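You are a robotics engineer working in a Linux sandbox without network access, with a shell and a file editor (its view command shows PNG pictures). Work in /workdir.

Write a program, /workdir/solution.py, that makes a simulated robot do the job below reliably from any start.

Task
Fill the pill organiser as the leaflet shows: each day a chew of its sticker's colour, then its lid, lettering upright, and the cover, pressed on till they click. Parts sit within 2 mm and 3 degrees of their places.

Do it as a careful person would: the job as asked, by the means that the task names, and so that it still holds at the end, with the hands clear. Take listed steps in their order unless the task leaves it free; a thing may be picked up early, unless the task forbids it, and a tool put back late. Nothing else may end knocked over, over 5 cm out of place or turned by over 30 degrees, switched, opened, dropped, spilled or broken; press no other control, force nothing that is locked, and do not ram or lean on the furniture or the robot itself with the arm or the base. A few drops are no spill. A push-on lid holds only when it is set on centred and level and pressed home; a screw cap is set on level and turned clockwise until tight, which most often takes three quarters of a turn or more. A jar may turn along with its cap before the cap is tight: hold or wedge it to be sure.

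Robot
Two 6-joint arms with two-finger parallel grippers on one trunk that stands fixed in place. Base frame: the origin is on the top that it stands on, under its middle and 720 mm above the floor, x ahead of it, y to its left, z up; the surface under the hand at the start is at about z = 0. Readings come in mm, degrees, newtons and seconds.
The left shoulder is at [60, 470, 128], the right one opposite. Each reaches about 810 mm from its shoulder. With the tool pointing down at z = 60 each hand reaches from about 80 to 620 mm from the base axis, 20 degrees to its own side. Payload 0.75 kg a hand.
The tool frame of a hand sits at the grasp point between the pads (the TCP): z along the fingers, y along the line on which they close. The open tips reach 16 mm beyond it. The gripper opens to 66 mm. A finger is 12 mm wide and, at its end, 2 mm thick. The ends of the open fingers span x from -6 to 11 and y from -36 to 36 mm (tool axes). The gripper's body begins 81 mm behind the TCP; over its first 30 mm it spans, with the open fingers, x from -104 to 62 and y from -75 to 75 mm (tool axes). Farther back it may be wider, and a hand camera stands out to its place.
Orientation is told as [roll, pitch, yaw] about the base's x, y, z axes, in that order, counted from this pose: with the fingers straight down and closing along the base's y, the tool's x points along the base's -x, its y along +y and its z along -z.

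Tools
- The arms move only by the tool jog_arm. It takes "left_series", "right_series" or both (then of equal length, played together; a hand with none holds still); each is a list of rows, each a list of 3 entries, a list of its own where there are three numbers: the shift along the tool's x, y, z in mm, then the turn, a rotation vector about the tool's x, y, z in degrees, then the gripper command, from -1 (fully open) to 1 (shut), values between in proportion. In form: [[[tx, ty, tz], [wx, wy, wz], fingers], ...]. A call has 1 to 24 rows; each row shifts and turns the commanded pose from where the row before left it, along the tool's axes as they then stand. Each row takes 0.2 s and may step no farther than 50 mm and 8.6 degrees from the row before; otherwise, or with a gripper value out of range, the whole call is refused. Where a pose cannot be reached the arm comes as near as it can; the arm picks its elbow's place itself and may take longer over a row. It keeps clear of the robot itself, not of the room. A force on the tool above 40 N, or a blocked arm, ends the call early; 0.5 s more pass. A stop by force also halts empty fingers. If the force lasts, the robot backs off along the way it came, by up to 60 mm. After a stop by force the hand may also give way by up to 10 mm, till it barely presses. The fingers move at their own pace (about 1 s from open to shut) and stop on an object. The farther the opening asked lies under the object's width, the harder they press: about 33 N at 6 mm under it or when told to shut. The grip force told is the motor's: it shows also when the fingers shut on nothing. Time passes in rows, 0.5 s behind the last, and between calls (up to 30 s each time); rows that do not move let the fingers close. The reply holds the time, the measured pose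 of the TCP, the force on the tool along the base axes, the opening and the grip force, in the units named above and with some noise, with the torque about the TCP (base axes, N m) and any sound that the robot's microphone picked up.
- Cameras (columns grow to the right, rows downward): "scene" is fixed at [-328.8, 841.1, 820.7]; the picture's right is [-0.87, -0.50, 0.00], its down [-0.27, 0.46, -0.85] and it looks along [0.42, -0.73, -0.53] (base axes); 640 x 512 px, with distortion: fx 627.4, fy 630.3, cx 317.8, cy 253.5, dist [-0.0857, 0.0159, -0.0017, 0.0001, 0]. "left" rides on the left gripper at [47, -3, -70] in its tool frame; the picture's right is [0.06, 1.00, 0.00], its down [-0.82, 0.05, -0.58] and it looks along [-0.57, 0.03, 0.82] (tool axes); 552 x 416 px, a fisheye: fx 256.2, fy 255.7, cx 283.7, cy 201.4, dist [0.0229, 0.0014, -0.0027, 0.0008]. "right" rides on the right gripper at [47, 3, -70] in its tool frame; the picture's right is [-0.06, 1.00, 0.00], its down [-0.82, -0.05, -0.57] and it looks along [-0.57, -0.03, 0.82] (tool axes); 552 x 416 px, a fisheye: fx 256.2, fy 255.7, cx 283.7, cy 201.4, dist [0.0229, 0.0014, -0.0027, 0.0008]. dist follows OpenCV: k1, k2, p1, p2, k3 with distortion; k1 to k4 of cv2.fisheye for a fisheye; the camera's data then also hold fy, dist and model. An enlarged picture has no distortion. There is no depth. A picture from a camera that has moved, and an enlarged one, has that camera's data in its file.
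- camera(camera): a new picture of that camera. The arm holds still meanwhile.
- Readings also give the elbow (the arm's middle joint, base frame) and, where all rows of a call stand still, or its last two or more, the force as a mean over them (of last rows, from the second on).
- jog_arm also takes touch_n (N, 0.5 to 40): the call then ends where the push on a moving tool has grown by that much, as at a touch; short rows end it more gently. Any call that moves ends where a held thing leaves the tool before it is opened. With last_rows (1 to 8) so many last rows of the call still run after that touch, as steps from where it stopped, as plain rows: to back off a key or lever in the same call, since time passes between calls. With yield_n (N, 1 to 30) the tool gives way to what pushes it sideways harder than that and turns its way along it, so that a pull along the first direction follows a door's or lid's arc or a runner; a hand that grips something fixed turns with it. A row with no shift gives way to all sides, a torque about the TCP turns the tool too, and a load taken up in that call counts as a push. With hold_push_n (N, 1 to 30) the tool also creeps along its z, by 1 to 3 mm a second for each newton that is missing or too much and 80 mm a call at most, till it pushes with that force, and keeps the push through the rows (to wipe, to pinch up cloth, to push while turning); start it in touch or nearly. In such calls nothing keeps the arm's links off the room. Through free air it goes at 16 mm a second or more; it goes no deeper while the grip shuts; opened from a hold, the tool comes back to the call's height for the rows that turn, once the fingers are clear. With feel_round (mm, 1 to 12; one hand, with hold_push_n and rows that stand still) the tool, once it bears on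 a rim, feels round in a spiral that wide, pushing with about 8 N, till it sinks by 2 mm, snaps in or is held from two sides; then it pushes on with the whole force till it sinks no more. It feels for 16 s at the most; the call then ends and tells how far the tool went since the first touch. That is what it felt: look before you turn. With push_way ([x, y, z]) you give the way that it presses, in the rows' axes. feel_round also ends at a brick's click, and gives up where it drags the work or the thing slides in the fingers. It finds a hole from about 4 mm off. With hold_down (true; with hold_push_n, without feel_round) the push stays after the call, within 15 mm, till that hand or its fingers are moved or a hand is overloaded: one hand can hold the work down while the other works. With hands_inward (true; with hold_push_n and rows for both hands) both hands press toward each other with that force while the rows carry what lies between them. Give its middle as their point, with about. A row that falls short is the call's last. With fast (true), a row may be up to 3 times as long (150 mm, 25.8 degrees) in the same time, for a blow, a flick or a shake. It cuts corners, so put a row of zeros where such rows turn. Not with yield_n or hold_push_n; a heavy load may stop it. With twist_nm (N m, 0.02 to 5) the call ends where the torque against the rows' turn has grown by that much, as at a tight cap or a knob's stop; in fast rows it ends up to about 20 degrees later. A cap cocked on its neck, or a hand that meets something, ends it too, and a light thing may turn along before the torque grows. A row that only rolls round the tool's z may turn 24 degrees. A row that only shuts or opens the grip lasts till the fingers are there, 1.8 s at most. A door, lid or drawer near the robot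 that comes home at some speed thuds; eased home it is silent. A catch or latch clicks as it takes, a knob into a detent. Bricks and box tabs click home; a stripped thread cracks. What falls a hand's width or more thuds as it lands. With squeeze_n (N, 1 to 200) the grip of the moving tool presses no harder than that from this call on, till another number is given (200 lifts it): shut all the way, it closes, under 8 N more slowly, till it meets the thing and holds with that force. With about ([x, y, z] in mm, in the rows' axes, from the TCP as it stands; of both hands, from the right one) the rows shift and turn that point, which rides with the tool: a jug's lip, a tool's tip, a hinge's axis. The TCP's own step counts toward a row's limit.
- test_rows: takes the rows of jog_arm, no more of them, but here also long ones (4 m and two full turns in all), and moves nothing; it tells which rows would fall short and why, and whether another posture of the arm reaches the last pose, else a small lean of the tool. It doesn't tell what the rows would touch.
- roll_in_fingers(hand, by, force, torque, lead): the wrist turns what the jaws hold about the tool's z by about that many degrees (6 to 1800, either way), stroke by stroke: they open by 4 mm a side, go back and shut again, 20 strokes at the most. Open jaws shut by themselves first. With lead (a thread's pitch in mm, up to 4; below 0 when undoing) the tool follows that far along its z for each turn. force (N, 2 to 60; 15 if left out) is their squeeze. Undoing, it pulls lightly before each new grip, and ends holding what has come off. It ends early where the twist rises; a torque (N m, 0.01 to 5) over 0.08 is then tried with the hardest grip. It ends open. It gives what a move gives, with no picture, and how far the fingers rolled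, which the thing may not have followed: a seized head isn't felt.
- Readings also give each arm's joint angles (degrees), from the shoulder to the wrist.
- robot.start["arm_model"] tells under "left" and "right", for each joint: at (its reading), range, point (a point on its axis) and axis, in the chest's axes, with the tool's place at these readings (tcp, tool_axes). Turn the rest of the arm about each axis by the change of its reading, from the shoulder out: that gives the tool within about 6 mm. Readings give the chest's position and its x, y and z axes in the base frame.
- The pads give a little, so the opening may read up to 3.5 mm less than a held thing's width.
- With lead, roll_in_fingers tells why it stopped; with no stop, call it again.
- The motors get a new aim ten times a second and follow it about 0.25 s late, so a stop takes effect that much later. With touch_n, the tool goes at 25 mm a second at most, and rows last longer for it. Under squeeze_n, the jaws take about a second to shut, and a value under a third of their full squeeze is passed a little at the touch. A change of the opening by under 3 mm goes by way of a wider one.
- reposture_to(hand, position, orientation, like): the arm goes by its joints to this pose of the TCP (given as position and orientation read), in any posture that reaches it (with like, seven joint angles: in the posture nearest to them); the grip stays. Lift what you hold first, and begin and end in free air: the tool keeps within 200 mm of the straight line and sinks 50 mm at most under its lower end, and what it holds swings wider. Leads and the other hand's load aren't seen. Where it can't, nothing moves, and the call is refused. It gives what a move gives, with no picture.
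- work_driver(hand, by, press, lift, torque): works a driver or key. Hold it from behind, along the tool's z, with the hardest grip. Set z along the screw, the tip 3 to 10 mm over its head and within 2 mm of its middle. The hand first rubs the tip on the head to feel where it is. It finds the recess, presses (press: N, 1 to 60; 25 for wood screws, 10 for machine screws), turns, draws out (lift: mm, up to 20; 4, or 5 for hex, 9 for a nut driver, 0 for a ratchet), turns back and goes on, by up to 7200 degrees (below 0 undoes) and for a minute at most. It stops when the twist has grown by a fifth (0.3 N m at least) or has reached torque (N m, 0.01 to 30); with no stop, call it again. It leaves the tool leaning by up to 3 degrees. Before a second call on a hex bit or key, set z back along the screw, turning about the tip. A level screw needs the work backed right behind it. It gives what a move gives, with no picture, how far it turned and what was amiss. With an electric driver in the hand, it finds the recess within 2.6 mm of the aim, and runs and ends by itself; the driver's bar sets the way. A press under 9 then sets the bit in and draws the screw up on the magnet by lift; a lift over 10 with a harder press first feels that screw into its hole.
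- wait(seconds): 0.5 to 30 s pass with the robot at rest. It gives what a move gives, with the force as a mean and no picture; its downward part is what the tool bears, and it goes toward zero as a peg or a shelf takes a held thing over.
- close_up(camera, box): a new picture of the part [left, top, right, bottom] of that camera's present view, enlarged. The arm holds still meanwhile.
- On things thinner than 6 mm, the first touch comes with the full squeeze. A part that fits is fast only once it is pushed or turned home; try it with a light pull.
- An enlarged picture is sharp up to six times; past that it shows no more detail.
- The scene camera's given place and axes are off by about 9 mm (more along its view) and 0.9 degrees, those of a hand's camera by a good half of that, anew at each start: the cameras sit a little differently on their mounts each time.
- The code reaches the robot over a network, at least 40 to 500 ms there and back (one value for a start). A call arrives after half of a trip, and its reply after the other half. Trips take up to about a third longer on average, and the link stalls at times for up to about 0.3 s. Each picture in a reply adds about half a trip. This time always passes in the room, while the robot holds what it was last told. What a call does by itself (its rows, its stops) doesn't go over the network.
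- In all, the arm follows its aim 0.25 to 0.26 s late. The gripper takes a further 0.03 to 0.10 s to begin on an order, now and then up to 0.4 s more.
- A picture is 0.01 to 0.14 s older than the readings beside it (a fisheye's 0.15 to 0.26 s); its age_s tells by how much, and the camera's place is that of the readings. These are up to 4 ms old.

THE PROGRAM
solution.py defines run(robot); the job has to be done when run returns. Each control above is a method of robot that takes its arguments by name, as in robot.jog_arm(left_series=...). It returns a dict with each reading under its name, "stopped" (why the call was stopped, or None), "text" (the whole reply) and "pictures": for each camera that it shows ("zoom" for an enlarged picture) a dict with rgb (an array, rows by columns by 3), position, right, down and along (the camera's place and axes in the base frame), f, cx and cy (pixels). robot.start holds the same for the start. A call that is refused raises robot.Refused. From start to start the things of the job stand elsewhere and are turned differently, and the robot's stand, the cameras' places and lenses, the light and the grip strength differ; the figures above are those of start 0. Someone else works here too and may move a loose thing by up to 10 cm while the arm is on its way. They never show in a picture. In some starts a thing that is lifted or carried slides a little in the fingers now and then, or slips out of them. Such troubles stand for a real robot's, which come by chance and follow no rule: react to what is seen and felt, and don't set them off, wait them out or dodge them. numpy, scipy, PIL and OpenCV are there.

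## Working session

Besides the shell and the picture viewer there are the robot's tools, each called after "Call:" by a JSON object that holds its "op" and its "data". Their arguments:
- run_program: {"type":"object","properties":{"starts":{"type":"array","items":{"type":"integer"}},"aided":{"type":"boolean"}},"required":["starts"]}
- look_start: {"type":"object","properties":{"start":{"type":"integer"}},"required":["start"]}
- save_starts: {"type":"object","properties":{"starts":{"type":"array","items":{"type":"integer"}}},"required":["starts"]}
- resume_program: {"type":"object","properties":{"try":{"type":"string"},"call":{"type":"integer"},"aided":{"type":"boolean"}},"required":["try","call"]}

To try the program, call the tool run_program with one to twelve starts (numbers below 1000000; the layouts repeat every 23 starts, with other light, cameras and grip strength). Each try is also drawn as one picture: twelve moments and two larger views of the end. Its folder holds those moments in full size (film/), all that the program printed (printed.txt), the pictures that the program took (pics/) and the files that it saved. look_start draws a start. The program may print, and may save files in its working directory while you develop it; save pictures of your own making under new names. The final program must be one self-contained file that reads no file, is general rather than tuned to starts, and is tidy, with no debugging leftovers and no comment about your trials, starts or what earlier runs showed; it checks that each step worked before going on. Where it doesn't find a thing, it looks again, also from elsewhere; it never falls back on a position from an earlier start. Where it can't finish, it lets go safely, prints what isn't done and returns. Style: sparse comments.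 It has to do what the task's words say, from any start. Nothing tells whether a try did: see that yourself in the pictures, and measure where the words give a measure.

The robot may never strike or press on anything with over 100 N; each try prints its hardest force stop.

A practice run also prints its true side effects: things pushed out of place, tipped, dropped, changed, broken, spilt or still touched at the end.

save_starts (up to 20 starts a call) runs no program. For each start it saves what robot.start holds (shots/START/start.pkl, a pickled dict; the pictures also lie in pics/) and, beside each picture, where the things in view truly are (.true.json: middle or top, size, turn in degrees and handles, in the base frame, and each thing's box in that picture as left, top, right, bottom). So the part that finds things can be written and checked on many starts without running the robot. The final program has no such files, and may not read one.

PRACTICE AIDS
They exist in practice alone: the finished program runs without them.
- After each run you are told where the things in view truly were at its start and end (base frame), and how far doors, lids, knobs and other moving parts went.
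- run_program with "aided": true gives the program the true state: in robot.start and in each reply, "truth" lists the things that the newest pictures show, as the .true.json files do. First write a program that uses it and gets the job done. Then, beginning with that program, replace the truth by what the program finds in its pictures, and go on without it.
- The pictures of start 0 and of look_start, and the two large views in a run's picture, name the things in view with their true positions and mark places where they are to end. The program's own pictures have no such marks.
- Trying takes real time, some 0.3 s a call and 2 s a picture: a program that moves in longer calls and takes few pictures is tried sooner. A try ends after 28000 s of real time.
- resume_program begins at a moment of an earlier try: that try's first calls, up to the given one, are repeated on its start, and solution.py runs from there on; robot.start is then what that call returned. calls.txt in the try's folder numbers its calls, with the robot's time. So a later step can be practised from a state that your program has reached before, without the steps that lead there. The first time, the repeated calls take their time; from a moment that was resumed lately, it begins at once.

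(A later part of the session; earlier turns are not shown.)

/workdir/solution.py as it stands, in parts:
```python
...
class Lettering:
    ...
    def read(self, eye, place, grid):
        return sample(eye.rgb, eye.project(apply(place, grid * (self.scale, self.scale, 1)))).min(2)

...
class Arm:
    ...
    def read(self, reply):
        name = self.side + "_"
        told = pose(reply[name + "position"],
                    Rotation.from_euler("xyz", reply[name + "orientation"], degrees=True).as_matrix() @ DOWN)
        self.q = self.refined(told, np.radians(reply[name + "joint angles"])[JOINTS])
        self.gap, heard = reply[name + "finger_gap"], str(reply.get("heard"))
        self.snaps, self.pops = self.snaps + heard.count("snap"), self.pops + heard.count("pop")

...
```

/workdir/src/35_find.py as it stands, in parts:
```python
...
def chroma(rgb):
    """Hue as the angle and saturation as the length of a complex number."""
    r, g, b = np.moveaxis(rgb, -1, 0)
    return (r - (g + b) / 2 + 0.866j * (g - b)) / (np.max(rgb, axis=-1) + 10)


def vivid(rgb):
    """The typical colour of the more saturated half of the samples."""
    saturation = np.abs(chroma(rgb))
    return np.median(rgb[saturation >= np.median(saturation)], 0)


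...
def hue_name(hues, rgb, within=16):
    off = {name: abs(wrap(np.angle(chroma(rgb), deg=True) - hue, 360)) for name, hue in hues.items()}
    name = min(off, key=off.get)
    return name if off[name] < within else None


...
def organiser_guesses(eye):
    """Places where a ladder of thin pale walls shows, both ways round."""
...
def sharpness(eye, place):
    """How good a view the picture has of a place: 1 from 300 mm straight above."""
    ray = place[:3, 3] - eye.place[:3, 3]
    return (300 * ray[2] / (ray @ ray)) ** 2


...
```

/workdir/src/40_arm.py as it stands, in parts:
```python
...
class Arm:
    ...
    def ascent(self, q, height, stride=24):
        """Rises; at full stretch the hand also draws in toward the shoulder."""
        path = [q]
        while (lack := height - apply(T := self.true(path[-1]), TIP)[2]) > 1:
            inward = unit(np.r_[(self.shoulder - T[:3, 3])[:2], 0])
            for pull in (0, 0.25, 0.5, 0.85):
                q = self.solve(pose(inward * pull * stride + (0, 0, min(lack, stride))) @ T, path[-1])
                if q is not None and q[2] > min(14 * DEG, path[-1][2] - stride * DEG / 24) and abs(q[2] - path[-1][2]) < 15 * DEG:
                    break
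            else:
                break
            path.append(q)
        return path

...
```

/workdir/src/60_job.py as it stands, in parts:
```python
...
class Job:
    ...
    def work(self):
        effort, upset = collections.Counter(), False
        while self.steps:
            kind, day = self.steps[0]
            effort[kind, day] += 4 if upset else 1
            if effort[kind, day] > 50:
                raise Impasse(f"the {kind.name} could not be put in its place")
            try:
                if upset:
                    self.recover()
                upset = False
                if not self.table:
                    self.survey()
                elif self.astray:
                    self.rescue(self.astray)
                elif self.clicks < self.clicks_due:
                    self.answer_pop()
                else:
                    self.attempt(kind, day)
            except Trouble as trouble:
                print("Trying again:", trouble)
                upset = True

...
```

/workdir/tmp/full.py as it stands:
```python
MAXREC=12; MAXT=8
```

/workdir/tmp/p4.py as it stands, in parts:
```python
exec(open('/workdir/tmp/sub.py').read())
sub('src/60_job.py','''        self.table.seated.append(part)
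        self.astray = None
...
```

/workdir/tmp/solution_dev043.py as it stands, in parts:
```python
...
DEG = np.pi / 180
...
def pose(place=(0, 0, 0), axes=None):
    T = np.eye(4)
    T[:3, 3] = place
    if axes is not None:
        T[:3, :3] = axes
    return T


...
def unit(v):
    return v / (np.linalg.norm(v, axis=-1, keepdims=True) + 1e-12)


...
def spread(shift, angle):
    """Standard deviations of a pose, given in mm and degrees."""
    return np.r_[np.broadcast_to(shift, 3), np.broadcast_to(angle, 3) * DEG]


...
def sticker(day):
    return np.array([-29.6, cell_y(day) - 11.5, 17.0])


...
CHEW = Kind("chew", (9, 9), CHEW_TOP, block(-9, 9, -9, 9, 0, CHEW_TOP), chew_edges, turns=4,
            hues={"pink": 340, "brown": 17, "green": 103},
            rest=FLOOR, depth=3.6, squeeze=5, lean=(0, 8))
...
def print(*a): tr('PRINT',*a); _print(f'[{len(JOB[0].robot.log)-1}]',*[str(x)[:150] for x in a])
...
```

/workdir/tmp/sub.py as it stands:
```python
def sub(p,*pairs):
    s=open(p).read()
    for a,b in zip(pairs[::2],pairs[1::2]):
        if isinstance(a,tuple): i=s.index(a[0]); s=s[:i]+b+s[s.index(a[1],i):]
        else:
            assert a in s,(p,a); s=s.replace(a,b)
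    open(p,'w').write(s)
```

View /workdir/tmp/a.png

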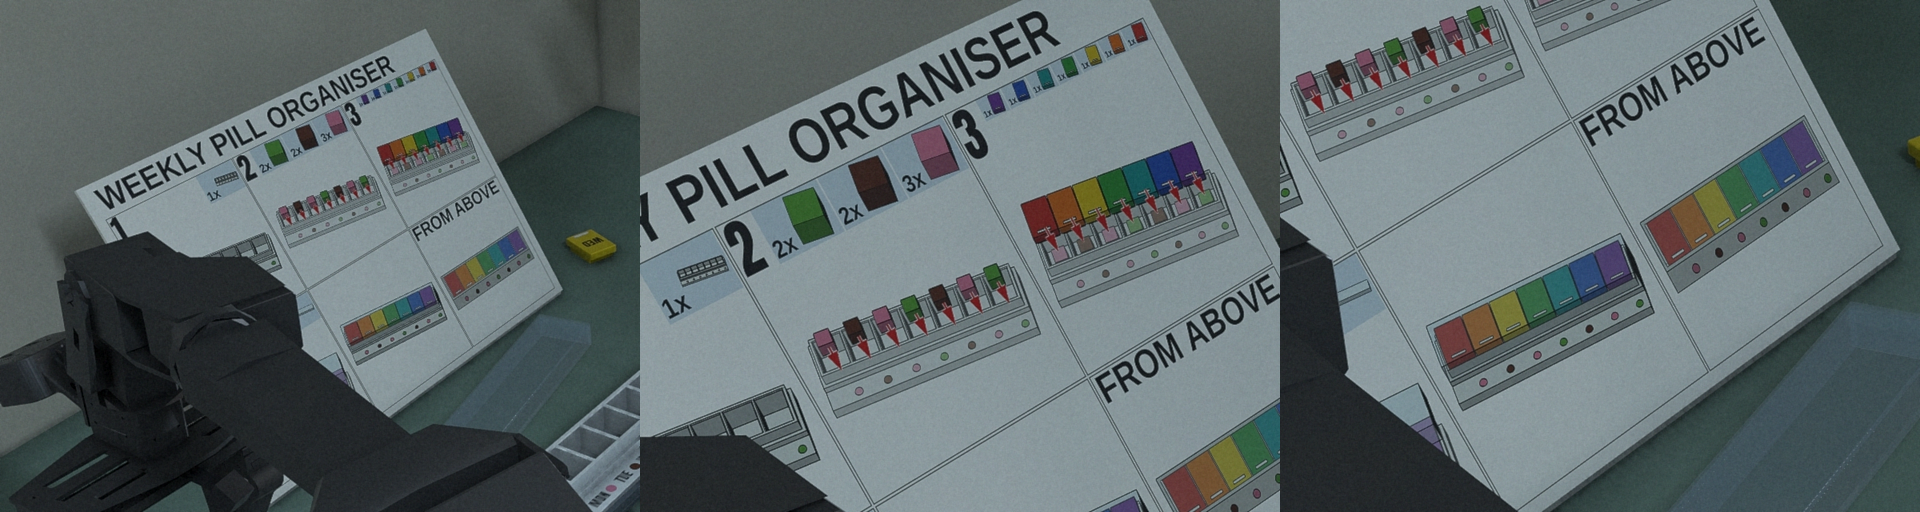

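```bash
cd /workdir; grep -n -B1 '^ *""".*"""$' src/*.py | grep -v '^--' | awk -F'[-:][0-9]+[-:]' '{print $2}' | paste - - | sed -e 's/  */ /g' -e 's/(.*):\t/: /' -e 's/"""//g' | cut -c1-170
```

```text
class Trouble:  A step did not work out.
class Stop:  The robot ended a move early.
class Impasse:  The job cannot be taken further.
def apart:  The level distance and the turn between two poses.
def spread:  Standard deviations of a pose, given in mm and degrees.
def clearance:  How far each point is outside the solids and above the table.
def outline:  The silhouette of a box with rounded edges, as seen from the eye.
class Kind:	 A sort of part, standing on z = 0 of its frame. To seat it, the fingers close along its y.
class Eye:	 A picture with its lens, the camera's place and the solids that block its view.
 def colours:  The colours at these points of the room, and whether each is in view.
 def tint:  How far each pixel leans from the ground's hue toward the colour, whatever the shade.
 def haze:  The mix of colours that best tells the one set of samples from the other.
class Fit:	 Moves a shape till its edges lie on those of a picture. Poses are in the camera's frame.
class Lettering:	 The print on a part's top, kept from a clear view to find the part again where its outline is hidden.
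 def match:  The part's pose in the camera's frame, and how alike the print looks there.
def chroma:  Hue as the angle and saturation as the length of a complex number.
def vivid:  The typical colour of the more saturated half of the samples.
def plan_grid:  Points of a level plane; rows run along x and columns along y.
def box_mean:  For each place of a plan, the weighted mean over a box turned by yaw, and how much of it counted.
def organiser_guesses:  Places where a ladder of thin pale walls shows, both ways round.
def slide_along:  The cells look alike, so the fit is tried a cell or two further each way.
def first_sight:  A picture that shows the whole organiser, and its fit.
def white_balance:  A camera's colour cast, from the organiser's white strip.
def sharpness:  How good a view the picture has of a place: 1 from 300 mm straight above.
def ground_chroma:  The table's hue, taken from the ground below the camera.
def bare:  Whether a colour is the table's, in sun or shade.
 def colours:  The colours on the part's top and round it, if it is at that place.
def bar_side:  The lid's pose with its white bar on the right side.
def spot_parts:  The chews and lids that a wide picture shows standing on the table.
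def haziness:  How far the colour at each point leans from the table's toward the cover's, and whether it is near either.
def spot_cover:  The place where the table looks hazy over the cover's size, if there is one. Its ends are alike.
def cover_ends:  For each of the cover's ends in view, whether the haze ends there. Its long sides would match anywhere along.
def patches:  Labels the patches of the part's colour, leaving out what is seen of known things of like colour.
def stray_spots:  Where a wide picture shows the part's colour on the table or the organiser, the nearest first.
class Silhouette:	 How far the part's colour reaches each way in an enlarged picture.
 def allow_for:  Notes the ways in which something may hide the rest of the part.
 def misses:  The colour covers the upper face but for a fringe, and as much of the sides as is well lit.
def match_silhouettes:  From each first guess, moves the part's shape into the silhouettes. Gives the best pose and its misfit.
def printed:  Above zero if the part's top, at this pose, shows print; below zero if it shows blank.
def lying_pose:  The pose of a part that lies anyhow, from enlarged pictures; None if they do not show it.
 def find_fingers:  Corrects the camera's mount by where it sees the fingers, if they stand out better than before.
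 def chain:  The tool's pose for these joint angles, and each joint's axis and place.
 def true:  Where the hand really is when the joints read q.
 def solve:  Joint readings near q that put the hand at the target, or None.
 def posture:  The elbow-up posture for a pose, or None where it is out of reach.
 def refined:  Joint angles made finer by the told pose, which has more digits.
 def follow:  Plays joint angles; each joint is led by its friction in the way it goes.
 def nudge:  A small move. Half of the lead is taken back at its end, so that no joint creeps on later.
 def sweep:  A way by the joints, in strides that the rows allow.
 def run:  Follows a path and slows down at its end.
 def route:  The way up to the tips' travelling height and across, and the way down to the target.
 def ascent:  Rises; at full stretch the hand also draws in toward the shoulder.
 def aside:  Out from the shoulder or the trunk, to where the hand has room to turn.
 def lift:  Goes up, slowly at first.
 def can_travel:  Whether the robot keeps clear of itself on the way there.
 def press:  Pushes straight down.
 def look:  A picture from the hand's camera, enlarged to the given points if there are any.
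class Reckoning:	 Learns both arms' errors and the organiser's place from things seen standing on the table.
 def linear:  How far the sighting is off its place, and how that changes with the state.
 def doubt:  The spread to expect of a thing's pose in the camera.
class Table:	 The loose and the seated parts, and the room that pictures have shown to be empty.
 def twins:  The known parts and stickers whose colour could be taken for this part's.
 def risk:  For each set of points, how near it comes to things and how much of it is in unseen room.
 def free_spots:  Clear places that both arms reach, the roomiest first.
class Hold:	 An arm, and its hand's pose in a part's frame.
def plain_hold:  A hold for a standing part. On a lid the fingers stay above the plug, and a steep hold is off its middle.
def odd_holds:  Holds for a part that lies anyhow, about each of its axes that is roughly level.
def laid:  How a hand with this grip can lay a part on the table, and how many quarter turns that is from upright.
def strain:  How awkward a pose is for the arm. An elbow that sticks out sideways could meet a wall.
 def takes:  For each hold, its cost and the best of the part's like poses.
 def gives:  The same for the seat. A camera that stands out beyond the organiser's end sees little of it.
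 def plan:  The part, its hold, and its poses where it lies and where it goes: its seat or a resting place.
 def relay:  A place to put the part down, from which it can be taken to its seat.
 def odd_takes:  The holds for a fallen part, each with its cost. Those that can turn it upright come cheaper.
 def landings:  Poses in which to leave a held part, the best first. One that is not upright must let it be turned further.
 def overview:  A pose above the cover, or nearer to the robot, from which the hand's camera sees both its ends.
 def viewpoints:  An arm, and poses from which its camera looks down on a point from three sides.
def near_seat:  Whether a part is within this share of what is allowed.
def to_floor:  A chew known to stand on the floor is slid there along the line of sight, and its print scaled to suit.
 def clicks:  The clicks heard, less the pops of parts that came loose again.
 def visit:  Takes the open hand to a pose, if it can get there.
 def sight_organiser:  The organiser's pose as this picture shows it, or None.
 def measure:  Fits the part's outline, starting from where it is thought to be.
 def recognise:  The pose of a part that has been seen closely before: by its lettering, or else by its outline.
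 def still_there:  Looks down on the part, and notes what else has changed nearby.
 def cover_there:  Finds the cover from high enough to see all of it; true if it is about where it was thought to be.
 def check_grip:  Sees how the part lies in the fingers.
 def sight:  Compares the held part with the organiser in one picture; gives the organiser's pose.
 def set_aside:  Leaves the held part on a clear piece of the table, the cover where it came from.
 def inspect:  The organiser's pose, and that of the released part as seen from its seat.
 def touch_down:  Lowers the chew till it is on the cell's floor, or sinks no further.
 def set_chew:  Even a short fall makes a chew bounce, but fingers that open too deep in the cell jam in its rim.
 def reach_in:  Brings the open fingers round a chew in its cell. They lean toward the cell's middle, to clear the rim.
 def seat_chew:  True if the chew ends in the middle of its cell.
 def snap_on:  Lowers the held part by way of these offsets and presses it, feeling round on a rim. True if it clicks.
 def seat_lid:  The aim is a little away from the last lid, which pops loose if it is bumped.
 def seat_cover:  One end goes on first, with room to spare. Drawn back till that end bears, the other one clears the rim.
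 def push_home:  Presses a lid on again with shut fingers. One that has come out of its place is put on anew.
 def answer_pop:  Goes over the lids, the latest first, till the one that popped has clicked again.
 def examine:  The part's pose, if it lies near that spot.
 def search:  Looks for a part by its colour, however it lies.
 def close_in:  Corrects a fallen part's pose from one close look.
 def rescue:  One move toward getting a stray part to stand on the table again. False if it is not found.
 def attempt:  One try at a step, or at something that has to come before it.
 def release:  Empties the hand and takes it up clear of everything.
```

```bash
cd /workdir; cat > tmp/e2.py <<'EOF'
import glob,re
drop="""The silhouette of a box with|The colours at these points|The typical colour of the more|A picture that shows the whole|A camera's colour cast|The table's hue, taken|Whether a colour is the table's|The colours on the part's top|The lid's pose with its white|The chews and lids that a wide|Where a wide picture shows|Notes the ways in which|The pose of a part that lies anyhow|Joint readings near q|A way by the joints|Follows a path and slows|Goes up, slowly|Pushes straight down|A picture from the hand's camera|The spread to expect|Clear places that both|Holds for a part that lies anyhow|The holds for a fallen part|An arm, and poses from which|Whether a part is within this|Takes the open hand to a pose|The organiser's pose as this picture|Fits the part's outline|Looks down on the part, and|Sees how the part lies|Leaves the held part on a clear|Lowers the chew till|The part's pose, if it lies near|Looks for a part by its colour|Corrects a fallen part's pose|One try at a step|Empties the hand and|How far each point is outside|The level distance and the turn|Whether the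 robot keeps clear|The part's pose in the camera's frame, and|Labels the patches|The known parts and stickers|The elbow-up posture""".split('|')
n=0
for f in sorted(glob.glob('src/*.py')):
    out=[]
    for l in open(f).read().split('\n'):
        if any(l.strip().startswith('"""'+d) for d in drop): n+=1
        else: out.append(l)
    open(f,'w').write('\n'.join(out))
print(n,len(drop))
EOF
python3 tmp/e2.py; cat src/*.py > solution.py; python3 -m py_compile solution.py; awk 'length>128{print FILENAME": "FNR": "$0}' src/*.py; wc solution.py
```

```text
44 44
src/35_find.py: 80:         fits = [Fit(eye, organiser_edges, inv(eye.place) @ guess, spread(12, 3), 8, (0, 0, 20)) for guess in organiser_guesses(eye)]
src/35_find.py: 102:             votes[hue_name(CHEW.hues, vivid(rgb), 180)] += abs(chroma(vivid(rgb))) * sharpness(eye, organiser @ pose(sticker(day)))
src/37_stray.py: 72:         return np.hstack([view.misses(points, upper, slack[:, 2 * k:2 * k + 2], 0.4 * slack[:, -1:]) for k, view in enumerate(views)]
src/40_arm.py: 157:         self.lag = np.where(slid, share * np.sign(lead) * self.friction, np.clip(command - self.q, -self.friction, self.friction))
src/40_arm.py: 205:                 if q is not None and q[2] > min(14 * DEG, path[-1][2] - stride * DEG / 24) and abs(q[2] - path[-1][2]) < 15 * DEG:
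src/57_plan.py: 127:             there, onward = ([cost + self.cost(hold.arm, rest @ hold.grasp) for hold, (cost, _) in ways] for ways in (takes, gives))
  2084  12316 100686 solution.py
```

```bash
cd /workdir; cat > tmp/e1.py <<'EOF'
exec(open('tmp/sub.py').read())
sub('src/35_find.py',
'''spread(12, 3), 8, (0, 0, 20)) for guess in organiser_guesses(eye)]''','''spread(12, 3), 8, (0, 0, 20))
                for guess in organiser_guesses(eye)]''',
'''            votes[hue_name(CHEW.hues, vivid(rgb), 180)] += abs(chroma(vivid(rgb))) * sharpness(eye, organiser @ pose(sticker(day)))
''','''            colour = vivid(rgb)
            votes[hue_name(CHEW.hues, colour, 180)] += abs(chroma(colour)) * sharpness(eye, organiser @ pose(sticker(day)))
''')
sub('src/37_stray.py',
'''0.4 * slack[:, -1:]) for k, view in enumerate(views)]''','''0.4 * slack[:, -1:])
                          for k, view in enumerate(views)]''')
sub('src/40_arm.py',
'''        self.lag = np.where(slid, share * np.sign(lead) * self.friction, np.clip(command - self.q, -self.friction, self.friction))
''','''        stuck = np.clip(command - self.q, -self.friction, self.friction)
        self.lag = np.where(slid, share * np.sign(lead) * self.friction, stuck)
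''',
'''            inward = unit(np.r_[(self.shoulder - T[:3, 3])[:2], 0])
''','''            inward, elbow = unit(np.r_[(self.shoulder - T[:3, 3])[:2], 0]), path[-1][2]
''',
'''min(14 * DEG, path[-1][2] - stride * DEG / 24) and abs(q[2] - path[-1][2]) < 15 * DEG''','''min(14 * DEG, elbow - stride * DEG / 24) and abs(q[2] - elbow) < 15 * DEG''')
sub('src/57_plan.py',
'''for hold, (cost, _) in ways] for ways in (takes, gives))''','''for hold, (cost, _) in ways]
                             for ways in (takes, gives))''')
sub('src/60_job.py',
'''            except Trouble as trouble:
''','''            except (Trouble, ValueError, cv2.error) as trouble:
''')
EOF
python3 tmp/e1.py; cp -r src old/src045; tmp/mk.sh tmp/trace.py tmp/full.py
```

```text
(no output)
```

Call:
{"op": "run_program", "data": {"starts": [71,72,73,74,75,76,77,78,79,84]}}

```text
start 71: the program ran to its end; ended at 1305 s after 769 calls; force stops 0; side effects: none; picture: runs/045_start71/film.png
truly, at the start (base frame, mm): calcium chew middle [246.0, 137.0, 7.0], turned -3.0 degrees; iron chew middle [294.0, 158.0, 7.0], turned -96.0 degrees; calcium chew middle [308.0, 197.0, 7.0], turned 26.0 degrees; zinc chew middle [339.0, 330.0, 7.0], turned 6.0 degrees; iron chew middle [236.0, -122.0, 7.0], turned -12.0 degrees; calcium chew middle [514.0, -148.0, 7.0], turned -178.0 degrees; zinc chew middle [185.0, 18.0, 7.0], turned -40.0 degrees; monday lid middle [367.0, -299.0, 8.0], turned 111.0 degrees; tuesday lid middle [402.0, -482.0, 8.0], turned 71.0 degrees; wednesday lid middle [455.0, -291.0, 8.0], turned -171.0 degrees; thursday lid middle [352.0, -405.0, 8.0], turned -37.0 degrees; friday lid middle [120.0, -287.0, 8.0], turned -179.0 degrees; saturday lid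 middle [186.0, -157.0, 8.0], turned -91.0 degrees; sunday lid middle [90.0, -170.0, 8.0], turned -12.0 degrees; organiser cover middle [426.0, -88.0, 13.0], turned -91.0 degrees; pill organiser middle [318.0, -40.0, 20.0], turned -90.0 degrees
truly, at the end (base frame, mm): iron chew middle [331.0, -75.0, 16.0], turned 90.0 degrees; calcium chew middle [331.0, -111.0, 16.0], turned 91.0 degrees; zinc chew middle [332.0, -147.0, 16.0], turned -180.0 degrees; monday lid middle [331.0, 69.0, 37.0], turned -90.0 degrees; tuesday lid middle [331.0, 33.0, 37.0], turned -90.0 degrees; wednesday lid middle [331.0, -3.0, 37.0], turned -90.0 degrees; thursday lid middle [331.0, -39.0, 37.0], turned -90.0 degrees; friday lid middle [331.0, -75.0, 37.0], turned -90.0 degrees; saturday lid middle [331.0, -111.0, 37.0], turned -90.0 degrees; sunday lid middle [331.0, -147.0, 37.0], turned -90.0 degrees; organiser cover middle [331.0, -39.0, 35.0], turned -90.0 degrees; price ticket middle [230.0, 442.0, 29.0], turned -90.0 degrees; lane divider middle [377.0, 421.0, 30.0], turned -90.0 degrees; lane divider middle [377.0, 457.0, 30.0], turned -90.0 degrees; price ticket middle [230.0, 354.0, 29.0], turned -90.0 degrees; lane divider middle [377.0, 493.0, 30.0], turned -90.0 degrees
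[309] Trying again: the green chew has shifted in the fingers
[612] Trying again: the Friday lid is not where it was
[769] The organiser is filled and closed.
i0:0.2/0.2 c0:0.5/0.4 i1:0.6/0.1 c1:0.7/0.1 i2:0.2/0.2 c2:0.5/1.1 i3:0.6/0.2 c3:0.7/0.3 i4:2.5/2.8 i4:0.2/0.0 c4:0.3/0.4 i5:0.8/0.3 c5:0.8/0.5 i6:1.7/0.5 i6:0.3/0.4 c6:5.6/0.6 i6:0.9/0.1 i6:1.2/0.4 c6:0.8/0.0 left 0 calls 770 clock 1305.1 real 1704 MB 509

start 72: the program ran to its end; ended at 1025 s after 644 calls; force stops 0; side effects: none; picture: runs/045_start72/film.png
truly, at the start (base frame, mm): calcium chew middle [474.0, 75.0, 7.0], turned -106.0 degrees; iron chew middle [278.0, 166.0, 7.0], turned 156.0 degrees; calcium chew middle [282.0, 105.0, 7.0], turned 42.0 degrees; zinc chew middle [195.0, 193.0, 7.0], turned 18.0 degrees; iron chew middle [118.0, 1.0, 7.0], turned 18.0 degrees; calcium chew middle [504.0, 22.0, 7.0], turned -105.0 degrees; zinc chew middle [208.0, -129.0, 7.0], turned 134.0 degrees; monday lid middle [287.0, -445.0, 8.0], turned 38.0 degrees; tuesday lid middle [278.0, -355.0, 8.0], turned 165.0 degrees; wednesday lid middle [153.0, -63.0, 8.0], turned 161.0 degrees; thursday lid middle [376.0, -288.0, 8.0], turned 21.0 degrees; friday lid middle [382.0, -420.0, 8.0], turned -81.0 degrees; saturday lid middle [518.0, -270.0, 8.0], turned -88.0 degrees; sunday lid middle [195.0, -190.0, 8.0], turned -145.0 degrees; organiser cover middle [433.0, -96.0, 13.0], turned -95.0 degrees; pill organiser middle [318.0, -90.0, 20.0], turned -90.0 degrees
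truly, at the end (base frame, mm): zinc chew middle [332.0, -196.0, 16.0], turned 0.0 degrees; monday lid middle [331.0, 19.0, 37.0], turned -90.0 degrees; tuesday lid middle [331.0, -17.0, 37.0], turned -90.0 degrees; wednesday lid middle [331.0, -53.0, 37.0], turned -90.0 degrees; thursday lid middle [331.0, -89.0, 37.0], turned -90.0 degrees; friday lid middle [331.0, -125.0, 37.0], turned -90.0 degrees; saturday lid middle [331.0, -161.0, 37.0], turned -90.0 degrees; sunday lid middle [331.0, -197.0, 37.0], turned -90.0 degrees; organiser cover middle [331.0, -89.0, 35.0], turned -90.0 degrees; price ticket middle [230.0, 392.0, 29.0], turned -90.0 degrees; lane divider middle [377.0, 371.0, 30.0], turned -90.0 degrees; ticket holder middle [230.0, 392.0, 8.0], turned -90.0 degrees; divider holder middle [377.0, 425.0, 10.0], turned -90.0 degrees; price ticket middle [230.0, 304.0, 29.0], turned -90.0 degrees; pill organiser middle [319.0, -89.0, 20.0], turned -90.0 degrees
[133] Trying again: the left arm was stopped: stopped in row 2 (left hand): the held thing left the tool; the commanded pose is now the measured one
solution.py:184: RuntimeWarning: invalid value encountered in sqrt
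  out = way * np.sqrt(1 - sine ** 2) + unit(view) * sine
[644] The organiser is filled and closed.
i0:0.6/0.1 c0:0.3/0.2 i1:0.5/0.1 c1:0.7/0.1 i2:0.5/0.3 c2:0.5/0.3 i3:1.0/0.5 c3:1.2/0.1 i4:0.6/0.3 c4:0.2/0.8 i5:1.3/0.2 i5:0.2/0.1 c5:0.1/0.7 i6:0.8/0.2 c6:1.0/0.3 left 0 calls 645 clock 1024.9 real 1420 MB 422

start 73: the program ran to its end; ended at 1015 s after 592 calls; force stops 0; side effects: none; picture: runs/045_start73/film.png
truly, at the start (base frame, mm): calcium chew middle [514.0, -114.0, 7.0], turned 87.0 degrees; iron chew middle [329.0, 243.0, 7.0], turned 84.0 degrees; calcium chew middle [133.0, 218.0, 7.0], turned 46.0 degrees; zinc chew middle [98.0, 8.0, 7.0], turned 39.0 degrees; iron chew middle [516.0, 91.0, 7.0], turned 157.0 degrees; calcium chew middle [362.0, 113.0, 7.0], turned -111.0 degrees; zinc chew middle [373.0, 232.0, 7.0], turned 35.0 degrees; monday lid middle [313.0, -415.0, 8.0], turned 71.0 degrees; tuesday lid middle [57.0, -342.0, 8.0], turned -156.0 degrees; wednesday lid middle [464.0, -286.0, 8.0], turned 86.0 degrees; thursday lid middle [427.0, -473.0, 8.0], turned 118.0 degrees; friday lid middle [210.0, -48.0, 8.0], turned -156.0 degrees; saturday lid middle [345.0, -299.0, 8.0], turned -173.0 degrees; sunday lid middle [191.0, -310.0, 8.0], turned -132.0 degrees; organiser cover middle [435.0, -68.0, 13.0], turned -84.0 degrees; pill organiser middle [318.0, -90.0, 20.0], turned -90.0 degrees
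truly, at the end (base frame, mm): zinc chew middle [331.0, -199.0, 16.0], turned 0.0 degrees; monday lid middle [331.0, 18.0, 37.0], turned -90.0 degrees; tuesday lid middle [331.0, -18.0, 37.0], turned -90.0 degrees; wednesday lid middle [331.0, -54.0, 37.0], turned -90.0 degrees; thursday lid middle [331.0, -90.0, 37.0], turned -90.0 degrees; friday lid middle [331.0, -126.0, 37.0], turned -90.0 degrees; saturday lid middle [331.0, -162.0, 37.0], turned -90.0 degrees; sunday lid middle [331.0, -198.0, 37.0], turned -90.0 degrees; organiser cover middle [331.0, -90.0, 35.0], turned -90.0 degrees; price ticket middle [230.0, 392.0, 29.0], turned -90.0 degrees; lane divider middle [377.0, 407.0, 30.0], turned -90.0 degrees; lane divider middle [377.0, 443.0, 30.0], turned -90.0 degrees; price ticket middle [230.0, 480.0, 29.0], turned -90.0 degrees; lane divider middle [377.0, 371.0, 30.0], turned -90.0 degrees; lane divider middle [377.0, 479.0, 30.0], turned -90.0 degrees; ticket holder middle [230.0, 392.0, 8.0], turned -90.0 degrees
[592] The organiser is filled and closed.
i0:0.5/0.2 c0:0.7/0.6 i1:0.8/0.1 c1:1.1/0.1 i2:0.3/0.1 c2:0.1/0.6 i3:0.8/0.1 c3:1.1/0.2 i4:0.8/0.4 c4:0.9/0.5 i5:0.7/0.2 c5:0.6/0.1 i6:0.8/0.1 c6:0.5/0.4 left 0 calls 593 clock 1014.7 real 1407 MB 402

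start 74: the program ran to its end; ended at 1058 s after 646 calls; force stops 0; side effects: none; picture: runs/045_start74/film.png
truly, at the start (base frame, mm): calcium chew middle [250.0, 147.0, 7.0], turned -35.0 degrees; iron chew middle [162.0, 39.0, 7.0], turned 28.0 degrees; calcium chew middle [350.0, 143.0, 7.0], turned -3.0 degrees; zinc chew middle [331.0, 233.0, 7.0], turned 1.0 degrees; iron chew middle [141.0, 102.0, 7.0], turned -106.0 degrees; calcium chew middle [251.0, -161.0, 7.0], turned -175.0 degrees; zinc chew middle [385.0, 41.0, 7.0], turned 74.0 degrees; monday lid middle [410.0, -471.0, 8.0], turned -52.0 degrees; tuesday lid middle [406.0, -537.0, 8.0], turned -92.0 degrees; wednesday lid middle [429.0, -182.0, 8.0], turned 92.0 degrees; thursday lid middle [441.0, -120.0, 8.0], turned -81.0 degrees; friday lid middle [274.0, -377.0, 8.0], turned 103.0 degrees; saturday lid middle [318.0, -448.0, 8.0], turned 35.0 degrees; sunday lid middle [440.0, -244.0, 8.0], turned 99.0 degrees; organiser cover middle [161.0, -140.0, 13.0], turned 91.0 degrees; pill organiser middle [318.0, -140.0, 20.0], turned -90.0 degrees
truly, at the end (base frame, mm): zinc chew middle [331.0, -247.0, 16.0], turned 90.0 degrees; monday lid middle [331.0, -32.0, 37.0], turned -90.0 degrees; tuesday lid middle [331.0, -68.0, 37.0], turned -90.0 degrees; wednesday lid middle [331.0, -104.0, 37.0], turned -90.0 degrees; thursday lid middle [331.0, -140.0, 37.0], turned -90.0 degrees; friday lid middle [331.0, -176.0, 37.0], turned -90.0 degrees; saturday lid middle [331.0, -212.0, 37.0], turned -90.0 degrees; sunday lid middle [331.0, -248.0, 37.0], turned -90.0 degrees; organiser cover middle [331.0, -140.0, 35.0], turned 90.0 degrees; price ticket middle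 [230.0, 430.0, 29.0], turned -90.0 degrees; lane divider middle [377.0, 429.0, 30.0], turned -90.0 degrees; lane divider middle [377.0, 393.0, 30.0], turned -90.0 degrees; price ticket middle [230.0, 342.0, 29.0], turned -90.0 degrees; lane divider middle [377.0, 357.0, 30.0], turned -90.0 degrees; lane divider middle [377.0, 321.0, 30.0], turned -90.0 degrees; ticket holder middle [230.0, 342.0, 8.0], turned -90.0 degrees
[558] Trying again: the Saturday lid is not where it was
[646] The organiser is filled and closed.
i0:0.3/0.1 c0:0.8/0.0 i1:0.8/0.6 c1:0.6/0.5 i2:1.2/0.5 i2:0.1/0.2 c2:0.2/0.0 i3:0.4/0.5 c3:0.3/0.6 i4:0.8/0.1 c4:0.7/0.0 i5:0.8/0.4 c5:0.7/0.1 i6:0.4/0.4 c6:0.3/0.4 left 0 calls 647 clock 1058.4 real 1440 MB 441

start 75: the program ran to its end; ended at 1185 s after 691 calls; force stops 0; side effects: none; picture: runs/045_start75/film.png
truly, at the start (base frame, mm): calcium chew middle [388.0, 91.0, 7.0], turned 165.0 degrees; iron chew middle [144.0, -17.0, 7.0], turned 88.0 degrees; calcium chew middle [463.0, 87.0, 7.0], turned 34.0 degrees; zinc chew middle [166.0, 263.0, 7.0], turned 71.0 degrees; iron chew middle [325.0, 134.0, 7.0], turned 43.0 degrees; calcium chew middle [421.0, 130.0, 7.0], turned 47.0 degrees; zinc chew middle [415.0, 174.0, 7.0], turned 154.0 degrees; monday lid middle [54.0, -215.0, 8.0], turned -59.0 degrees; tuesday lid middle [385.0, -530.0, 8.0], turned -49.0 degrees; wednesday lid middle [196.0, -103.0, 8.0], turned 176.0 degrees; thursday lid middle [354.0, -258.0, 8.0], turned 110.0 degrees; friday lid middle [294.0, -366.0, 8.0], turned 21.0 degrees; saturday lid middle [563.0, -360.0, 8.0], turned 1.0 degrees; sunday lid middle [193.0, -198.0, 8.0], turned -150.0 degrees; organiser cover middle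 [448.0, -83.0, 13.0], turned -90.0 degrees; price ticket middle [230.0, 304.0, 29.0], turned -90.0 degrees
truly, at the end (base frame, mm): zinc chew middle [331.0, -197.0, 16.0], turned -90.0 degrees; monday lid middle [331.0, 19.0, 37.0], turned -90.0 degrees; tuesday lid middle [331.0, -17.0, 37.0], turned -90.0 degrees; wednesday lid middle [331.0, -53.0, 37.0], turned -90.0 degrees; thursday lid middle [331.0, -89.0, 37.0], turned -90.0 degrees; friday lid middle [331.0, -125.0, 37.0], turned -90.0 degrees; saturday lid middle [331.0, -161.0, 37.0], turned -90.0 degrees; sunday lid middle [331.0, -197.0, 37.0], turned -90.0 degrees; organiser cover middle [331.0, -89.0, 35.0], turned -90.0 degrees; lane divider middle [377.0, 407.0, 30.0], turned -90.0 degrees; lane divider middle [377.0, 443.0, 30.0], turned -90.0 degrees; price ticket middle [230.0, 392.0, 29.0], turned -90.0 degrees; lane divider middle [377.0, 371.0, 30.0], turned -90.0 degrees; lane divider middle [377.0, 479.0, 30.0], turned -90.0 degrees; price ticket middle [230.0, 480.0, 29.0], turned -90.0 degrees; ticket holder middle [230.0, 392.0, 8.0], turned -90.0 degrees
[185] Trying again: the pink chew has shifted in the fingers
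[691] The organiser is filled and closed.
i0:0.5/0.6 c0:0.2/0.7 i1:0.1/0.7 c1:0.4/0.3 i2:1.9/0.2 i2:0.6/0.0 c2:0.4/0.1 i3:1.2/0.7 c3:1.5/0.1 i4:0.9/0.3 c4:0.8/0.3 i5:1.3/0.5 i5:0.1/0.3 c5:0.3/0.2 i6:0.3/0.6 c6:0.5/0.1 left 0 calls 692 clock 1184.7 real 1592 MB 453

start 76: the program ran to its end; ended at 979 s after 532 calls; force stops 0; side effects: none; picture: runs/045_start76/film.png
truly, at the start (base frame, mm): calcium chew middle [380.0, 68.0, 7.0], turned 1.0 degrees; iron chew middle [180.0, -50.0, 7.0], turned -69.0 degrees; calcium chew middle [259.0, 42.0, 7.0], turned 169.0 degrees; zinc chew middle [218.0, -41.0, 7.0], turned -96.0 degrees; iron chew middle [460.0, 56.0, 7.0], turned 36.0 degrees; calcium chew middle [196.0, -242.0, 7.0], turned 178.0 degrees; zinc chew middle [303.0, 27.0, 7.0], turned 180.0 degrees; monday lid middle [215.0, -408.0, 8.0], turned -22.0 degrees; tuesday lid middle [196.0, -140.0, 8.0], turned -168.0 degrees; wednesday lid middle [330.0, -399.0, 8.0], turned -47.0 degrees; thursday lid middle [260.0, -510.0, 8.0], turned -113.0 degrees; friday lid middle [480.0, -511.0, 8.0], turned 43.0 degrees; saturday lid middle [130.0, -175.0, 8.0], turned -161.0 degrees; sunday lid middle [338.0, -521.0, 8.0], turned 56.0 degrees; organiser cover middle [416.0, -206.0, 13.0], turned -93.0 degrees; pill organiser middle [318.0, -190.0, 20.0], turned -90.0 degrees
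truly, at the end (base frame, mm): calcium chew middle [331.0, -262.0, 16.0], turned -1.0 degrees; zinc chew middle [330.0, -298.0, 16.0], turned -180.0 degrees; monday lid middle [331.0, -82.0, 37.0], turned -90.0 degrees; tuesday lid middle [331.0, -118.0, 37.0], turned -90.0 degrees; wednesday lid middle [331.0, -154.0, 37.0], turned -90.0 degrees; thursday lid middle [331.0, -190.0, 37.0], turned -90.0 degrees; friday lid middle [331.0, -226.0, 37.0], turned -90.0 degrees; saturday lid middle [331.0, -262.0, 37.0], turned -90.0 degrees; sunday lid middle [331.0, -298.0, 37.0], turned -90.0 degrees; organiser cover middle [331.0, -190.0, 35.0], turned -90.0 degrees; lane divider middle [377.0, 379.0, 30.0], turned -90.0 degrees; lane divider middle [377.0, 343.0, 30.0], turned -90.0 degrees; lane divider middle [377.0, 307.0, 30.0], turned -90.0 degrees; price ticket middle [230.0, 292.0, 29.0], turned -90.0 degrees; display stand middle [316.0, 560.0, 37.0], turned -90.0 degrees; divider holder middle [377.0, 325.0, 10.0], turned -90.0 degrees
[532] The organiser is filled and closed.
i0:0.5/0.3 c0:0.3/0.2 i1:1.0/0.8 c1:1.2/0.9 i2:0.6/0.3 c2:0.3/0.2 i3:0.4/0.2 c3:0.7/0.5 i4:0.7/0.1 c4:0.9/0.4 i5:0.7/0.2 c5:0.5/0.4 i6:0.8/0.2 c6:0.5/0.5 left 0 calls 533 clock 978.3 real 1332 MB 406

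start 77: the program ran to its end; ended at 1185 s after 626 calls; force stops 0; side effects: none; picture: runs/045_start77/film.png
truly, at the start (base frame, mm): calcium chew middle [230.0, -111.0, 7.0], turned -171.0 degrees; iron chew middle [312.0, 162.0, 7.0], turned 37.0 degrees; calcium chew middle [388.0, 117.0, 7.0], turned 177.0 degrees; zinc chew middle [367.0, 230.0, 7.0], turned 111.0 degrees; iron chew middle [278.0, 325.0, 7.0], turned -101.0 degrees; calcium chew middle [314.0, 276.0, 7.0], turned 58.0 degrees; zinc chew middle [505.0, 290.0, 7.0], turned -150.0 degrees; monday lid middle [126.0, -293.0, 8.0], turned -13.0 degrees; tuesday lid middle [476.0, -279.0, 8.0], turned 75.0 degrees; wednesday lid middle [369.0, -417.0, 8.0], turned -24.0 degrees; thursday lid middle [497.0, -208.0, 8.0], turned 139.0 degrees; friday lid middle [142.0, -160.0, 8.0], turned 8.0 degrees; saturday lid middle [258.0, -304.0, 8.0], turned 30.0 degrees; sunday lid middle [225.0, -161.0, 8.0], turned 4.0 degrees; organiser cover middle [469.0, 2.0, 13.0], turned -79.0 degrees; pill organiser middle [318.0, -40.0, 20.0], turned -90.0 degrees
truly, at the end (base frame, mm): monday lid middle [329.0, 67.0, 37.0], turned -90.0 degrees; tuesday lid middle [329.0, 32.0, 37.0], turned -90.0 degrees; wednesday lid middle [329.0, -5.0, 37.0], turned -90.0 degrees; thursday lid middle [329.0, -41.0, 37.0], turned -90.0 degrees; friday lid middle [329.0, -77.0, 37.0], turned -90.0 degrees; saturday lid middle [329.0, -113.0, 37.0], turned -90.0 degrees; sunday lid middle [329.0, -149.0, 37.0], turned -90.0 degrees; organiser cover middle [329.0, -41.0, 35.0], turned -90.0 degrees; price ticket middle [230.0, 442.0, 29.0], turned -90.0 degrees; lane divider middle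 [377.0, 421.0, 30.0], turned -90.0 degrees; price ticket middle [230.0, 354.0, 29.0], turned -90.0 degrees; ticket holder middle [230.0, 442.0, 8.0], turned -90.0 degrees; divider holder middle [377.0, 475.0, 10.0], turned -90.0 degrees; pill organiser middle [317.0, -41.0, 20.0], turned -90.0 degrees
[445] Trying again: the Wednesday lid did not click
[626] The organiser is filled and closed.
i0:0.1/0.5 c0:0.4/0.1 i1:0.7/0.4 c1:1.0/0.0 i2:0.5/1.1 c2:0.5/0.4 i3:0.6/0.3 c3:0.6/0.7 i4:0.3/0.1 c4:0.3/0.3 i5:0.3/0.3 c5:0.1/0.5 i6:0.8/0.1 c6:0.9/0.1 left 0 calls 627 clock 1184.5 real 1545 MB 398

start 78: the program ran to its end; ended at 1152 s after 701 calls; force stops 0; side effects: none; picture: runs/045_start78/film.png
truly, at the start (base frame, mm): calcium chew middle [224.0, 197.0, 7.0], turned -154.0 degrees; iron chew middle [246.0, 102.0, 7.0], turned 116.0 degrees; calcium chew middle [190.0, -102.0, 7.0], turned -95.0 degrees; zinc chew middle [412.0, 180.0, 7.0], turned -151.0 degrees; iron chew middle [146.0, 180.0, 7.0], turned 135.0 degrees; calcium chew middle [231.0, -46.0, 7.0], turned 152.0 degrees; zinc chew middle [372.0, 97.0, 7.0], turned 92.0 degrees; monday lid middle [200.0, -313.0, 8.0], turned -123.0 degrees; tuesday lid middle [375.0, -488.0, 8.0], turned 127.0 degrees; wednesday lid middle [117.0, -229.0, 8.0], turned 169.0 degrees; thursday lid middle [297.0, -392.0, 8.0], turned 106.0 degrees; friday lid middle [219.0, -211.0, 8.0], turned -90.0 degrees; saturday lid middle [459.0, -362.0, 8.0], turned 57.0 degrees; sunday lid middle [347.0, -301.0, 8.0], turned -73.0 degrees; organiser cover middle [448.0, -29.0, 13.0], turned -95.0 degrees; pill organiser middle [318.0, -90.0, 20.0], turned -90.0 degrees
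truly, at the end (base frame, mm): zinc chew middle [329.0, -197.0, 16.0], turned -91.0 degrees; monday lid middle [330.0, 18.0, 37.0], turned -90.0 degrees; tuesday lid middle [330.0, -18.0, 37.0], turned -89.0 degrees; wednesday lid middle [330.0, -54.0, 37.0], turned -90.0 degrees; thursday lid middle [330.0, -90.0, 37.0], turned -90.0 degrees; friday lid middle [330.0, -126.0, 37.0], turned -90.0 degrees; saturday lid middle [330.0, -162.0, 37.0], turned -90.0 degrees; sunday lid middle [330.0, -198.0, 37.0], turned -90.0 degrees; organiser cover middle [330.0, -90.0, 35.0], turned -90.0 degrees; price ticket middle [230.0, 392.0, 29.0], turned -90.0 degrees; lane divider middle [377.0, 443.0, 30.0], turned -90.0 degrees; lane divider middle [377.0, 407.0, 30.0], turned -90.0 degrees; price ticket middle [230.0, 480.0, 29.0], turned -90.0 degrees; lane divider middle [377.0, 479.0, 30.0], turned -90.0 degrees; lane divider middle [377.0, 371.0, 30.0], turned -90.0 degrees; ticket holder middle [230.0, 392.0, 8.0], turned -90.0 degrees
[443] Trying again: the Tuesday lid is not where it was
[644] Trying again: the organiser is not seen well enough
[701] The organiser is filled and closed.
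i0:1.5/0.9 i0:0.6/1.0 c0:0.5/1.0 i1:1.5/0.4 c1:1.9/1.1 i1:1.6/0.4 i1:1.2/0.9 c1:1.3/1.6 i2:0.5/0.6 c2:0.7/0.0 i3:0.2/0.4 c3:0.3/0.8 i4:0.9/0.3 c4:1.1/0.1 i5:1.7/0.8 i5:0.6/1.0 c5:0.6/0.1 i6:0.6/0.5 c6:0.9/0.7 left 0 calls 702 clock 1151.5 real 1549 MB 422

start 79: the program ran to its end; ended at 749 s after 489 calls; force stops 0; side effects: none; picture: runs/045_start79/film.png
truly, at the start (base frame, mm): calcium chew middle [85.0, 24.0, 7.0], turned -144.0 degrees; iron chew middle [343.0, 165.0, 7.0], turned 122.0 degrees; calcium chew middle [436.0, 190.0, 7.0], turned 79.0 degrees; zinc chew middle [99.0, 127.0, 7.0], turned -49.0 degrees; iron chew middle [341.0, 248.0, 7.0], turned -61.0 degrees; calcium chew middle [93.0, 220.0, 7.0], turned 116.0 degrees; zinc chew middle [140.0, 40.0, 7.0], turned -52.0 degrees; monday lid middle [439.0, -386.0, 8.0], turned 56.0 degrees; tuesday lid middle [307.0, -487.0, 8.0], turned 9.0 degrees; wednesday lid middle [37.0, -98.0, 8.0], turned -116.0 degrees; thursday lid middle [124.0, -43.0, 8.0], turned -157.0 degrees; friday lid middle [172.0, -321.0, 8.0], turned 172.0 degrees; saturday lid middle [138.0, -149.0, 8.0], turned 163.0 degrees; sunday lid middle [351.0, -280.0, 8.0], turned -169.0 degrees; organiser cover middle [433.0, -32.0, 13.0], turned -92.0 degrees; pill organiser middle [268.0, -40.0, 20.0], turned -90.0 degrees
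truly, at the end (base frame, mm): calcium chew middle [281.0, -111.0, 16.0], turned -90.0 degrees; iron chew middle [281.0, -75.0, 16.0], turned 0.0 degrees; calcium chew middle [280.0, 69.0, 16.0], turned 91.0 degrees; monday lid middle [280.0, 69.0, 37.0], turned -90.0 degrees; tuesday lid middle [280.0, 33.0, 37.0], turned -90.0 degrees; wednesday lid middle [280.0, -3.0, 37.0], turned -90.0 degrees; thursday lid middle [280.0, -39.0, 37.0], turned -89.0 degrees; friday lid middle [280.0, -75.0, 37.0], turned -90.0 degrees; saturday lid middle [280.0, -111.0, 37.0], turned -90.0 degrees; sunday lid middle [280.0, -147.0, 37.0], turned -90.0 degrees; organiser cover middle [280.0, -39.0, 35.0], turned -90.0 degrees; lane divider middle [327.0, 421.0, 30.0], turned -90.0 degrees; lane divider middle [327.0, 457.0, 30.0], turned -90.0 degrees; lane divider middle [327.0, 493.0, 30.0], turned -90.0 degrees; lane divider middle [327.0, 529.0, 30.0], turned -90.0 degrees; divider holder middle [327.0, 475.0, 10.0], turned -90.0 degrees
[489] The organiser is filled and closed.
i0:0.5/0.2 c0:0.6/0.3 i1:0.3/0.2 c1:0.6/0.5 i2:1.3/0.9 c2:1.4/0.8 i3:0.7/0.4 c3:0.5/0.5 i4:0.4/0.3 c4:0.4/0.3 i5:0.3/0.7 c5:0.3/0.6 i6:1.0/0.0 c6:0.9/0.1 left 0 calls 490 clock 748.6 real 1131 MB 382

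start 84: the program ran to its end; ended at 1353 s after 775 calls; force stops 0; side effects: none; picture: runs/045_start84/film.png
truly, at the start (base frame, mm): calcium chew middle [210.0, 70.0, 7.0], turned 98.0 degrees; iron chew middle [416.0, 275.0, 7.0], turned -81.0 degrees; calcium chew middle [203.0, -16.0, 7.0], turned 20.0 degrees; zinc chew middle [493.0, 254.0, 7.0], turned -47.0 degrees; iron chew middle [510.0, 97.0, 7.0], turned -39.0 degrees; calcium chew middle [107.0, 36.0, 7.0], turned -180.0 degrees; zinc chew middle [187.0, 167.0, 7.0], turned -11.0 degrees; monday lid middle [253.0, -267.0, 8.0], turned -61.0 degrees; tuesday lid middle [219.0, -166.0, 8.0], turned 153.0 degrees; wednesday lid middle [475.0, -328.0, 8.0], turned -104.0 degrees; thursday lid middle [137.0, -227.0, 8.0], turned 80.0 degrees; friday lid middle [353.0, -350.0, 8.0], turned 32.0 degrees; saturday lid middle [163.0, -95.0, 8.0], turned 99.0 degrees; sunday lid middle [175.0, -361.0, 8.0], turned -52.0 degrees; organiser cover middle [447.0, -123.0, 13.0], turned -89.0 degrees; pill organiser middle [318.0, -40.0, 20.0], turned -90.0 degrees
truly, at the end (base frame, mm): zinc chew middle [331.0, -146.0, 16.0], turned -180.0 degrees; monday lid middle [331.0, 68.0, 37.0], turned -90.0 degrees; tuesday lid middle [331.0, 32.0, 37.0], turned -90.0 degrees; wednesday lid middle [331.0, -4.0, 37.0], turned -90.0 degrees; thursday lid middle [331.0, -40.0, 37.0], turned -90.0 degrees; friday lid middle [331.0, -76.0, 37.0], turned -90.0 degrees; saturday lid middle [331.0, -112.0, 37.0], turned -90.0 degrees; sunday lid middle [330.0, -148.0, 37.0], turned -90.0 degrees; organiser cover middle [331.0, -40.0, 35.0], turned -90.0 degrees; price ticket middle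 [230.0, 442.0, 29.0], turned -90.0 degrees; lane divider middle [377.0, 421.0, 30.0], turned -90.0 degrees; lane divider middle [377.0, 457.0, 30.0], turned -90.0 degrees; price ticket middle [230.0, 354.0, 29.0], turned -90.0 degrees; lane divider middle [377.0, 493.0, 30.0], turned -90.0 degrees; ticket holder middle [230.0, 442.0, 8.0], turned -90.0 degrees; lane divider middle [377.0, 529.0, 30.0], turned -90.0 degrees
[242] Trying again: the pink chew has shifted in the fingers
[431] Trying again: the pink chew has shifted in the fingers
[775] The organiser is filled and closed.
i0:1.0/0.2 c0:1.2/0.1 i1:0.4/0.3 c1:0.4/0.3 i2:1.6/0.1 c2:1.8/0.1 i2:1.8/0.1 i2:1.6/0.4 c2:1.8/0.0 i2:1.6/0.1 i2:0.5/0.0 c2:0.4/0.4 i3:0.6/0.3 c3:0.8/0.5 i4:0.3/0.7 c4:0.4/0.7 i5:0.9/0.4 c5:1.6/0.8 i6:0.4/0.0 c6:0.4/0.2 left 0 calls 776 clock 1352.9 real 1782 MB 440
```

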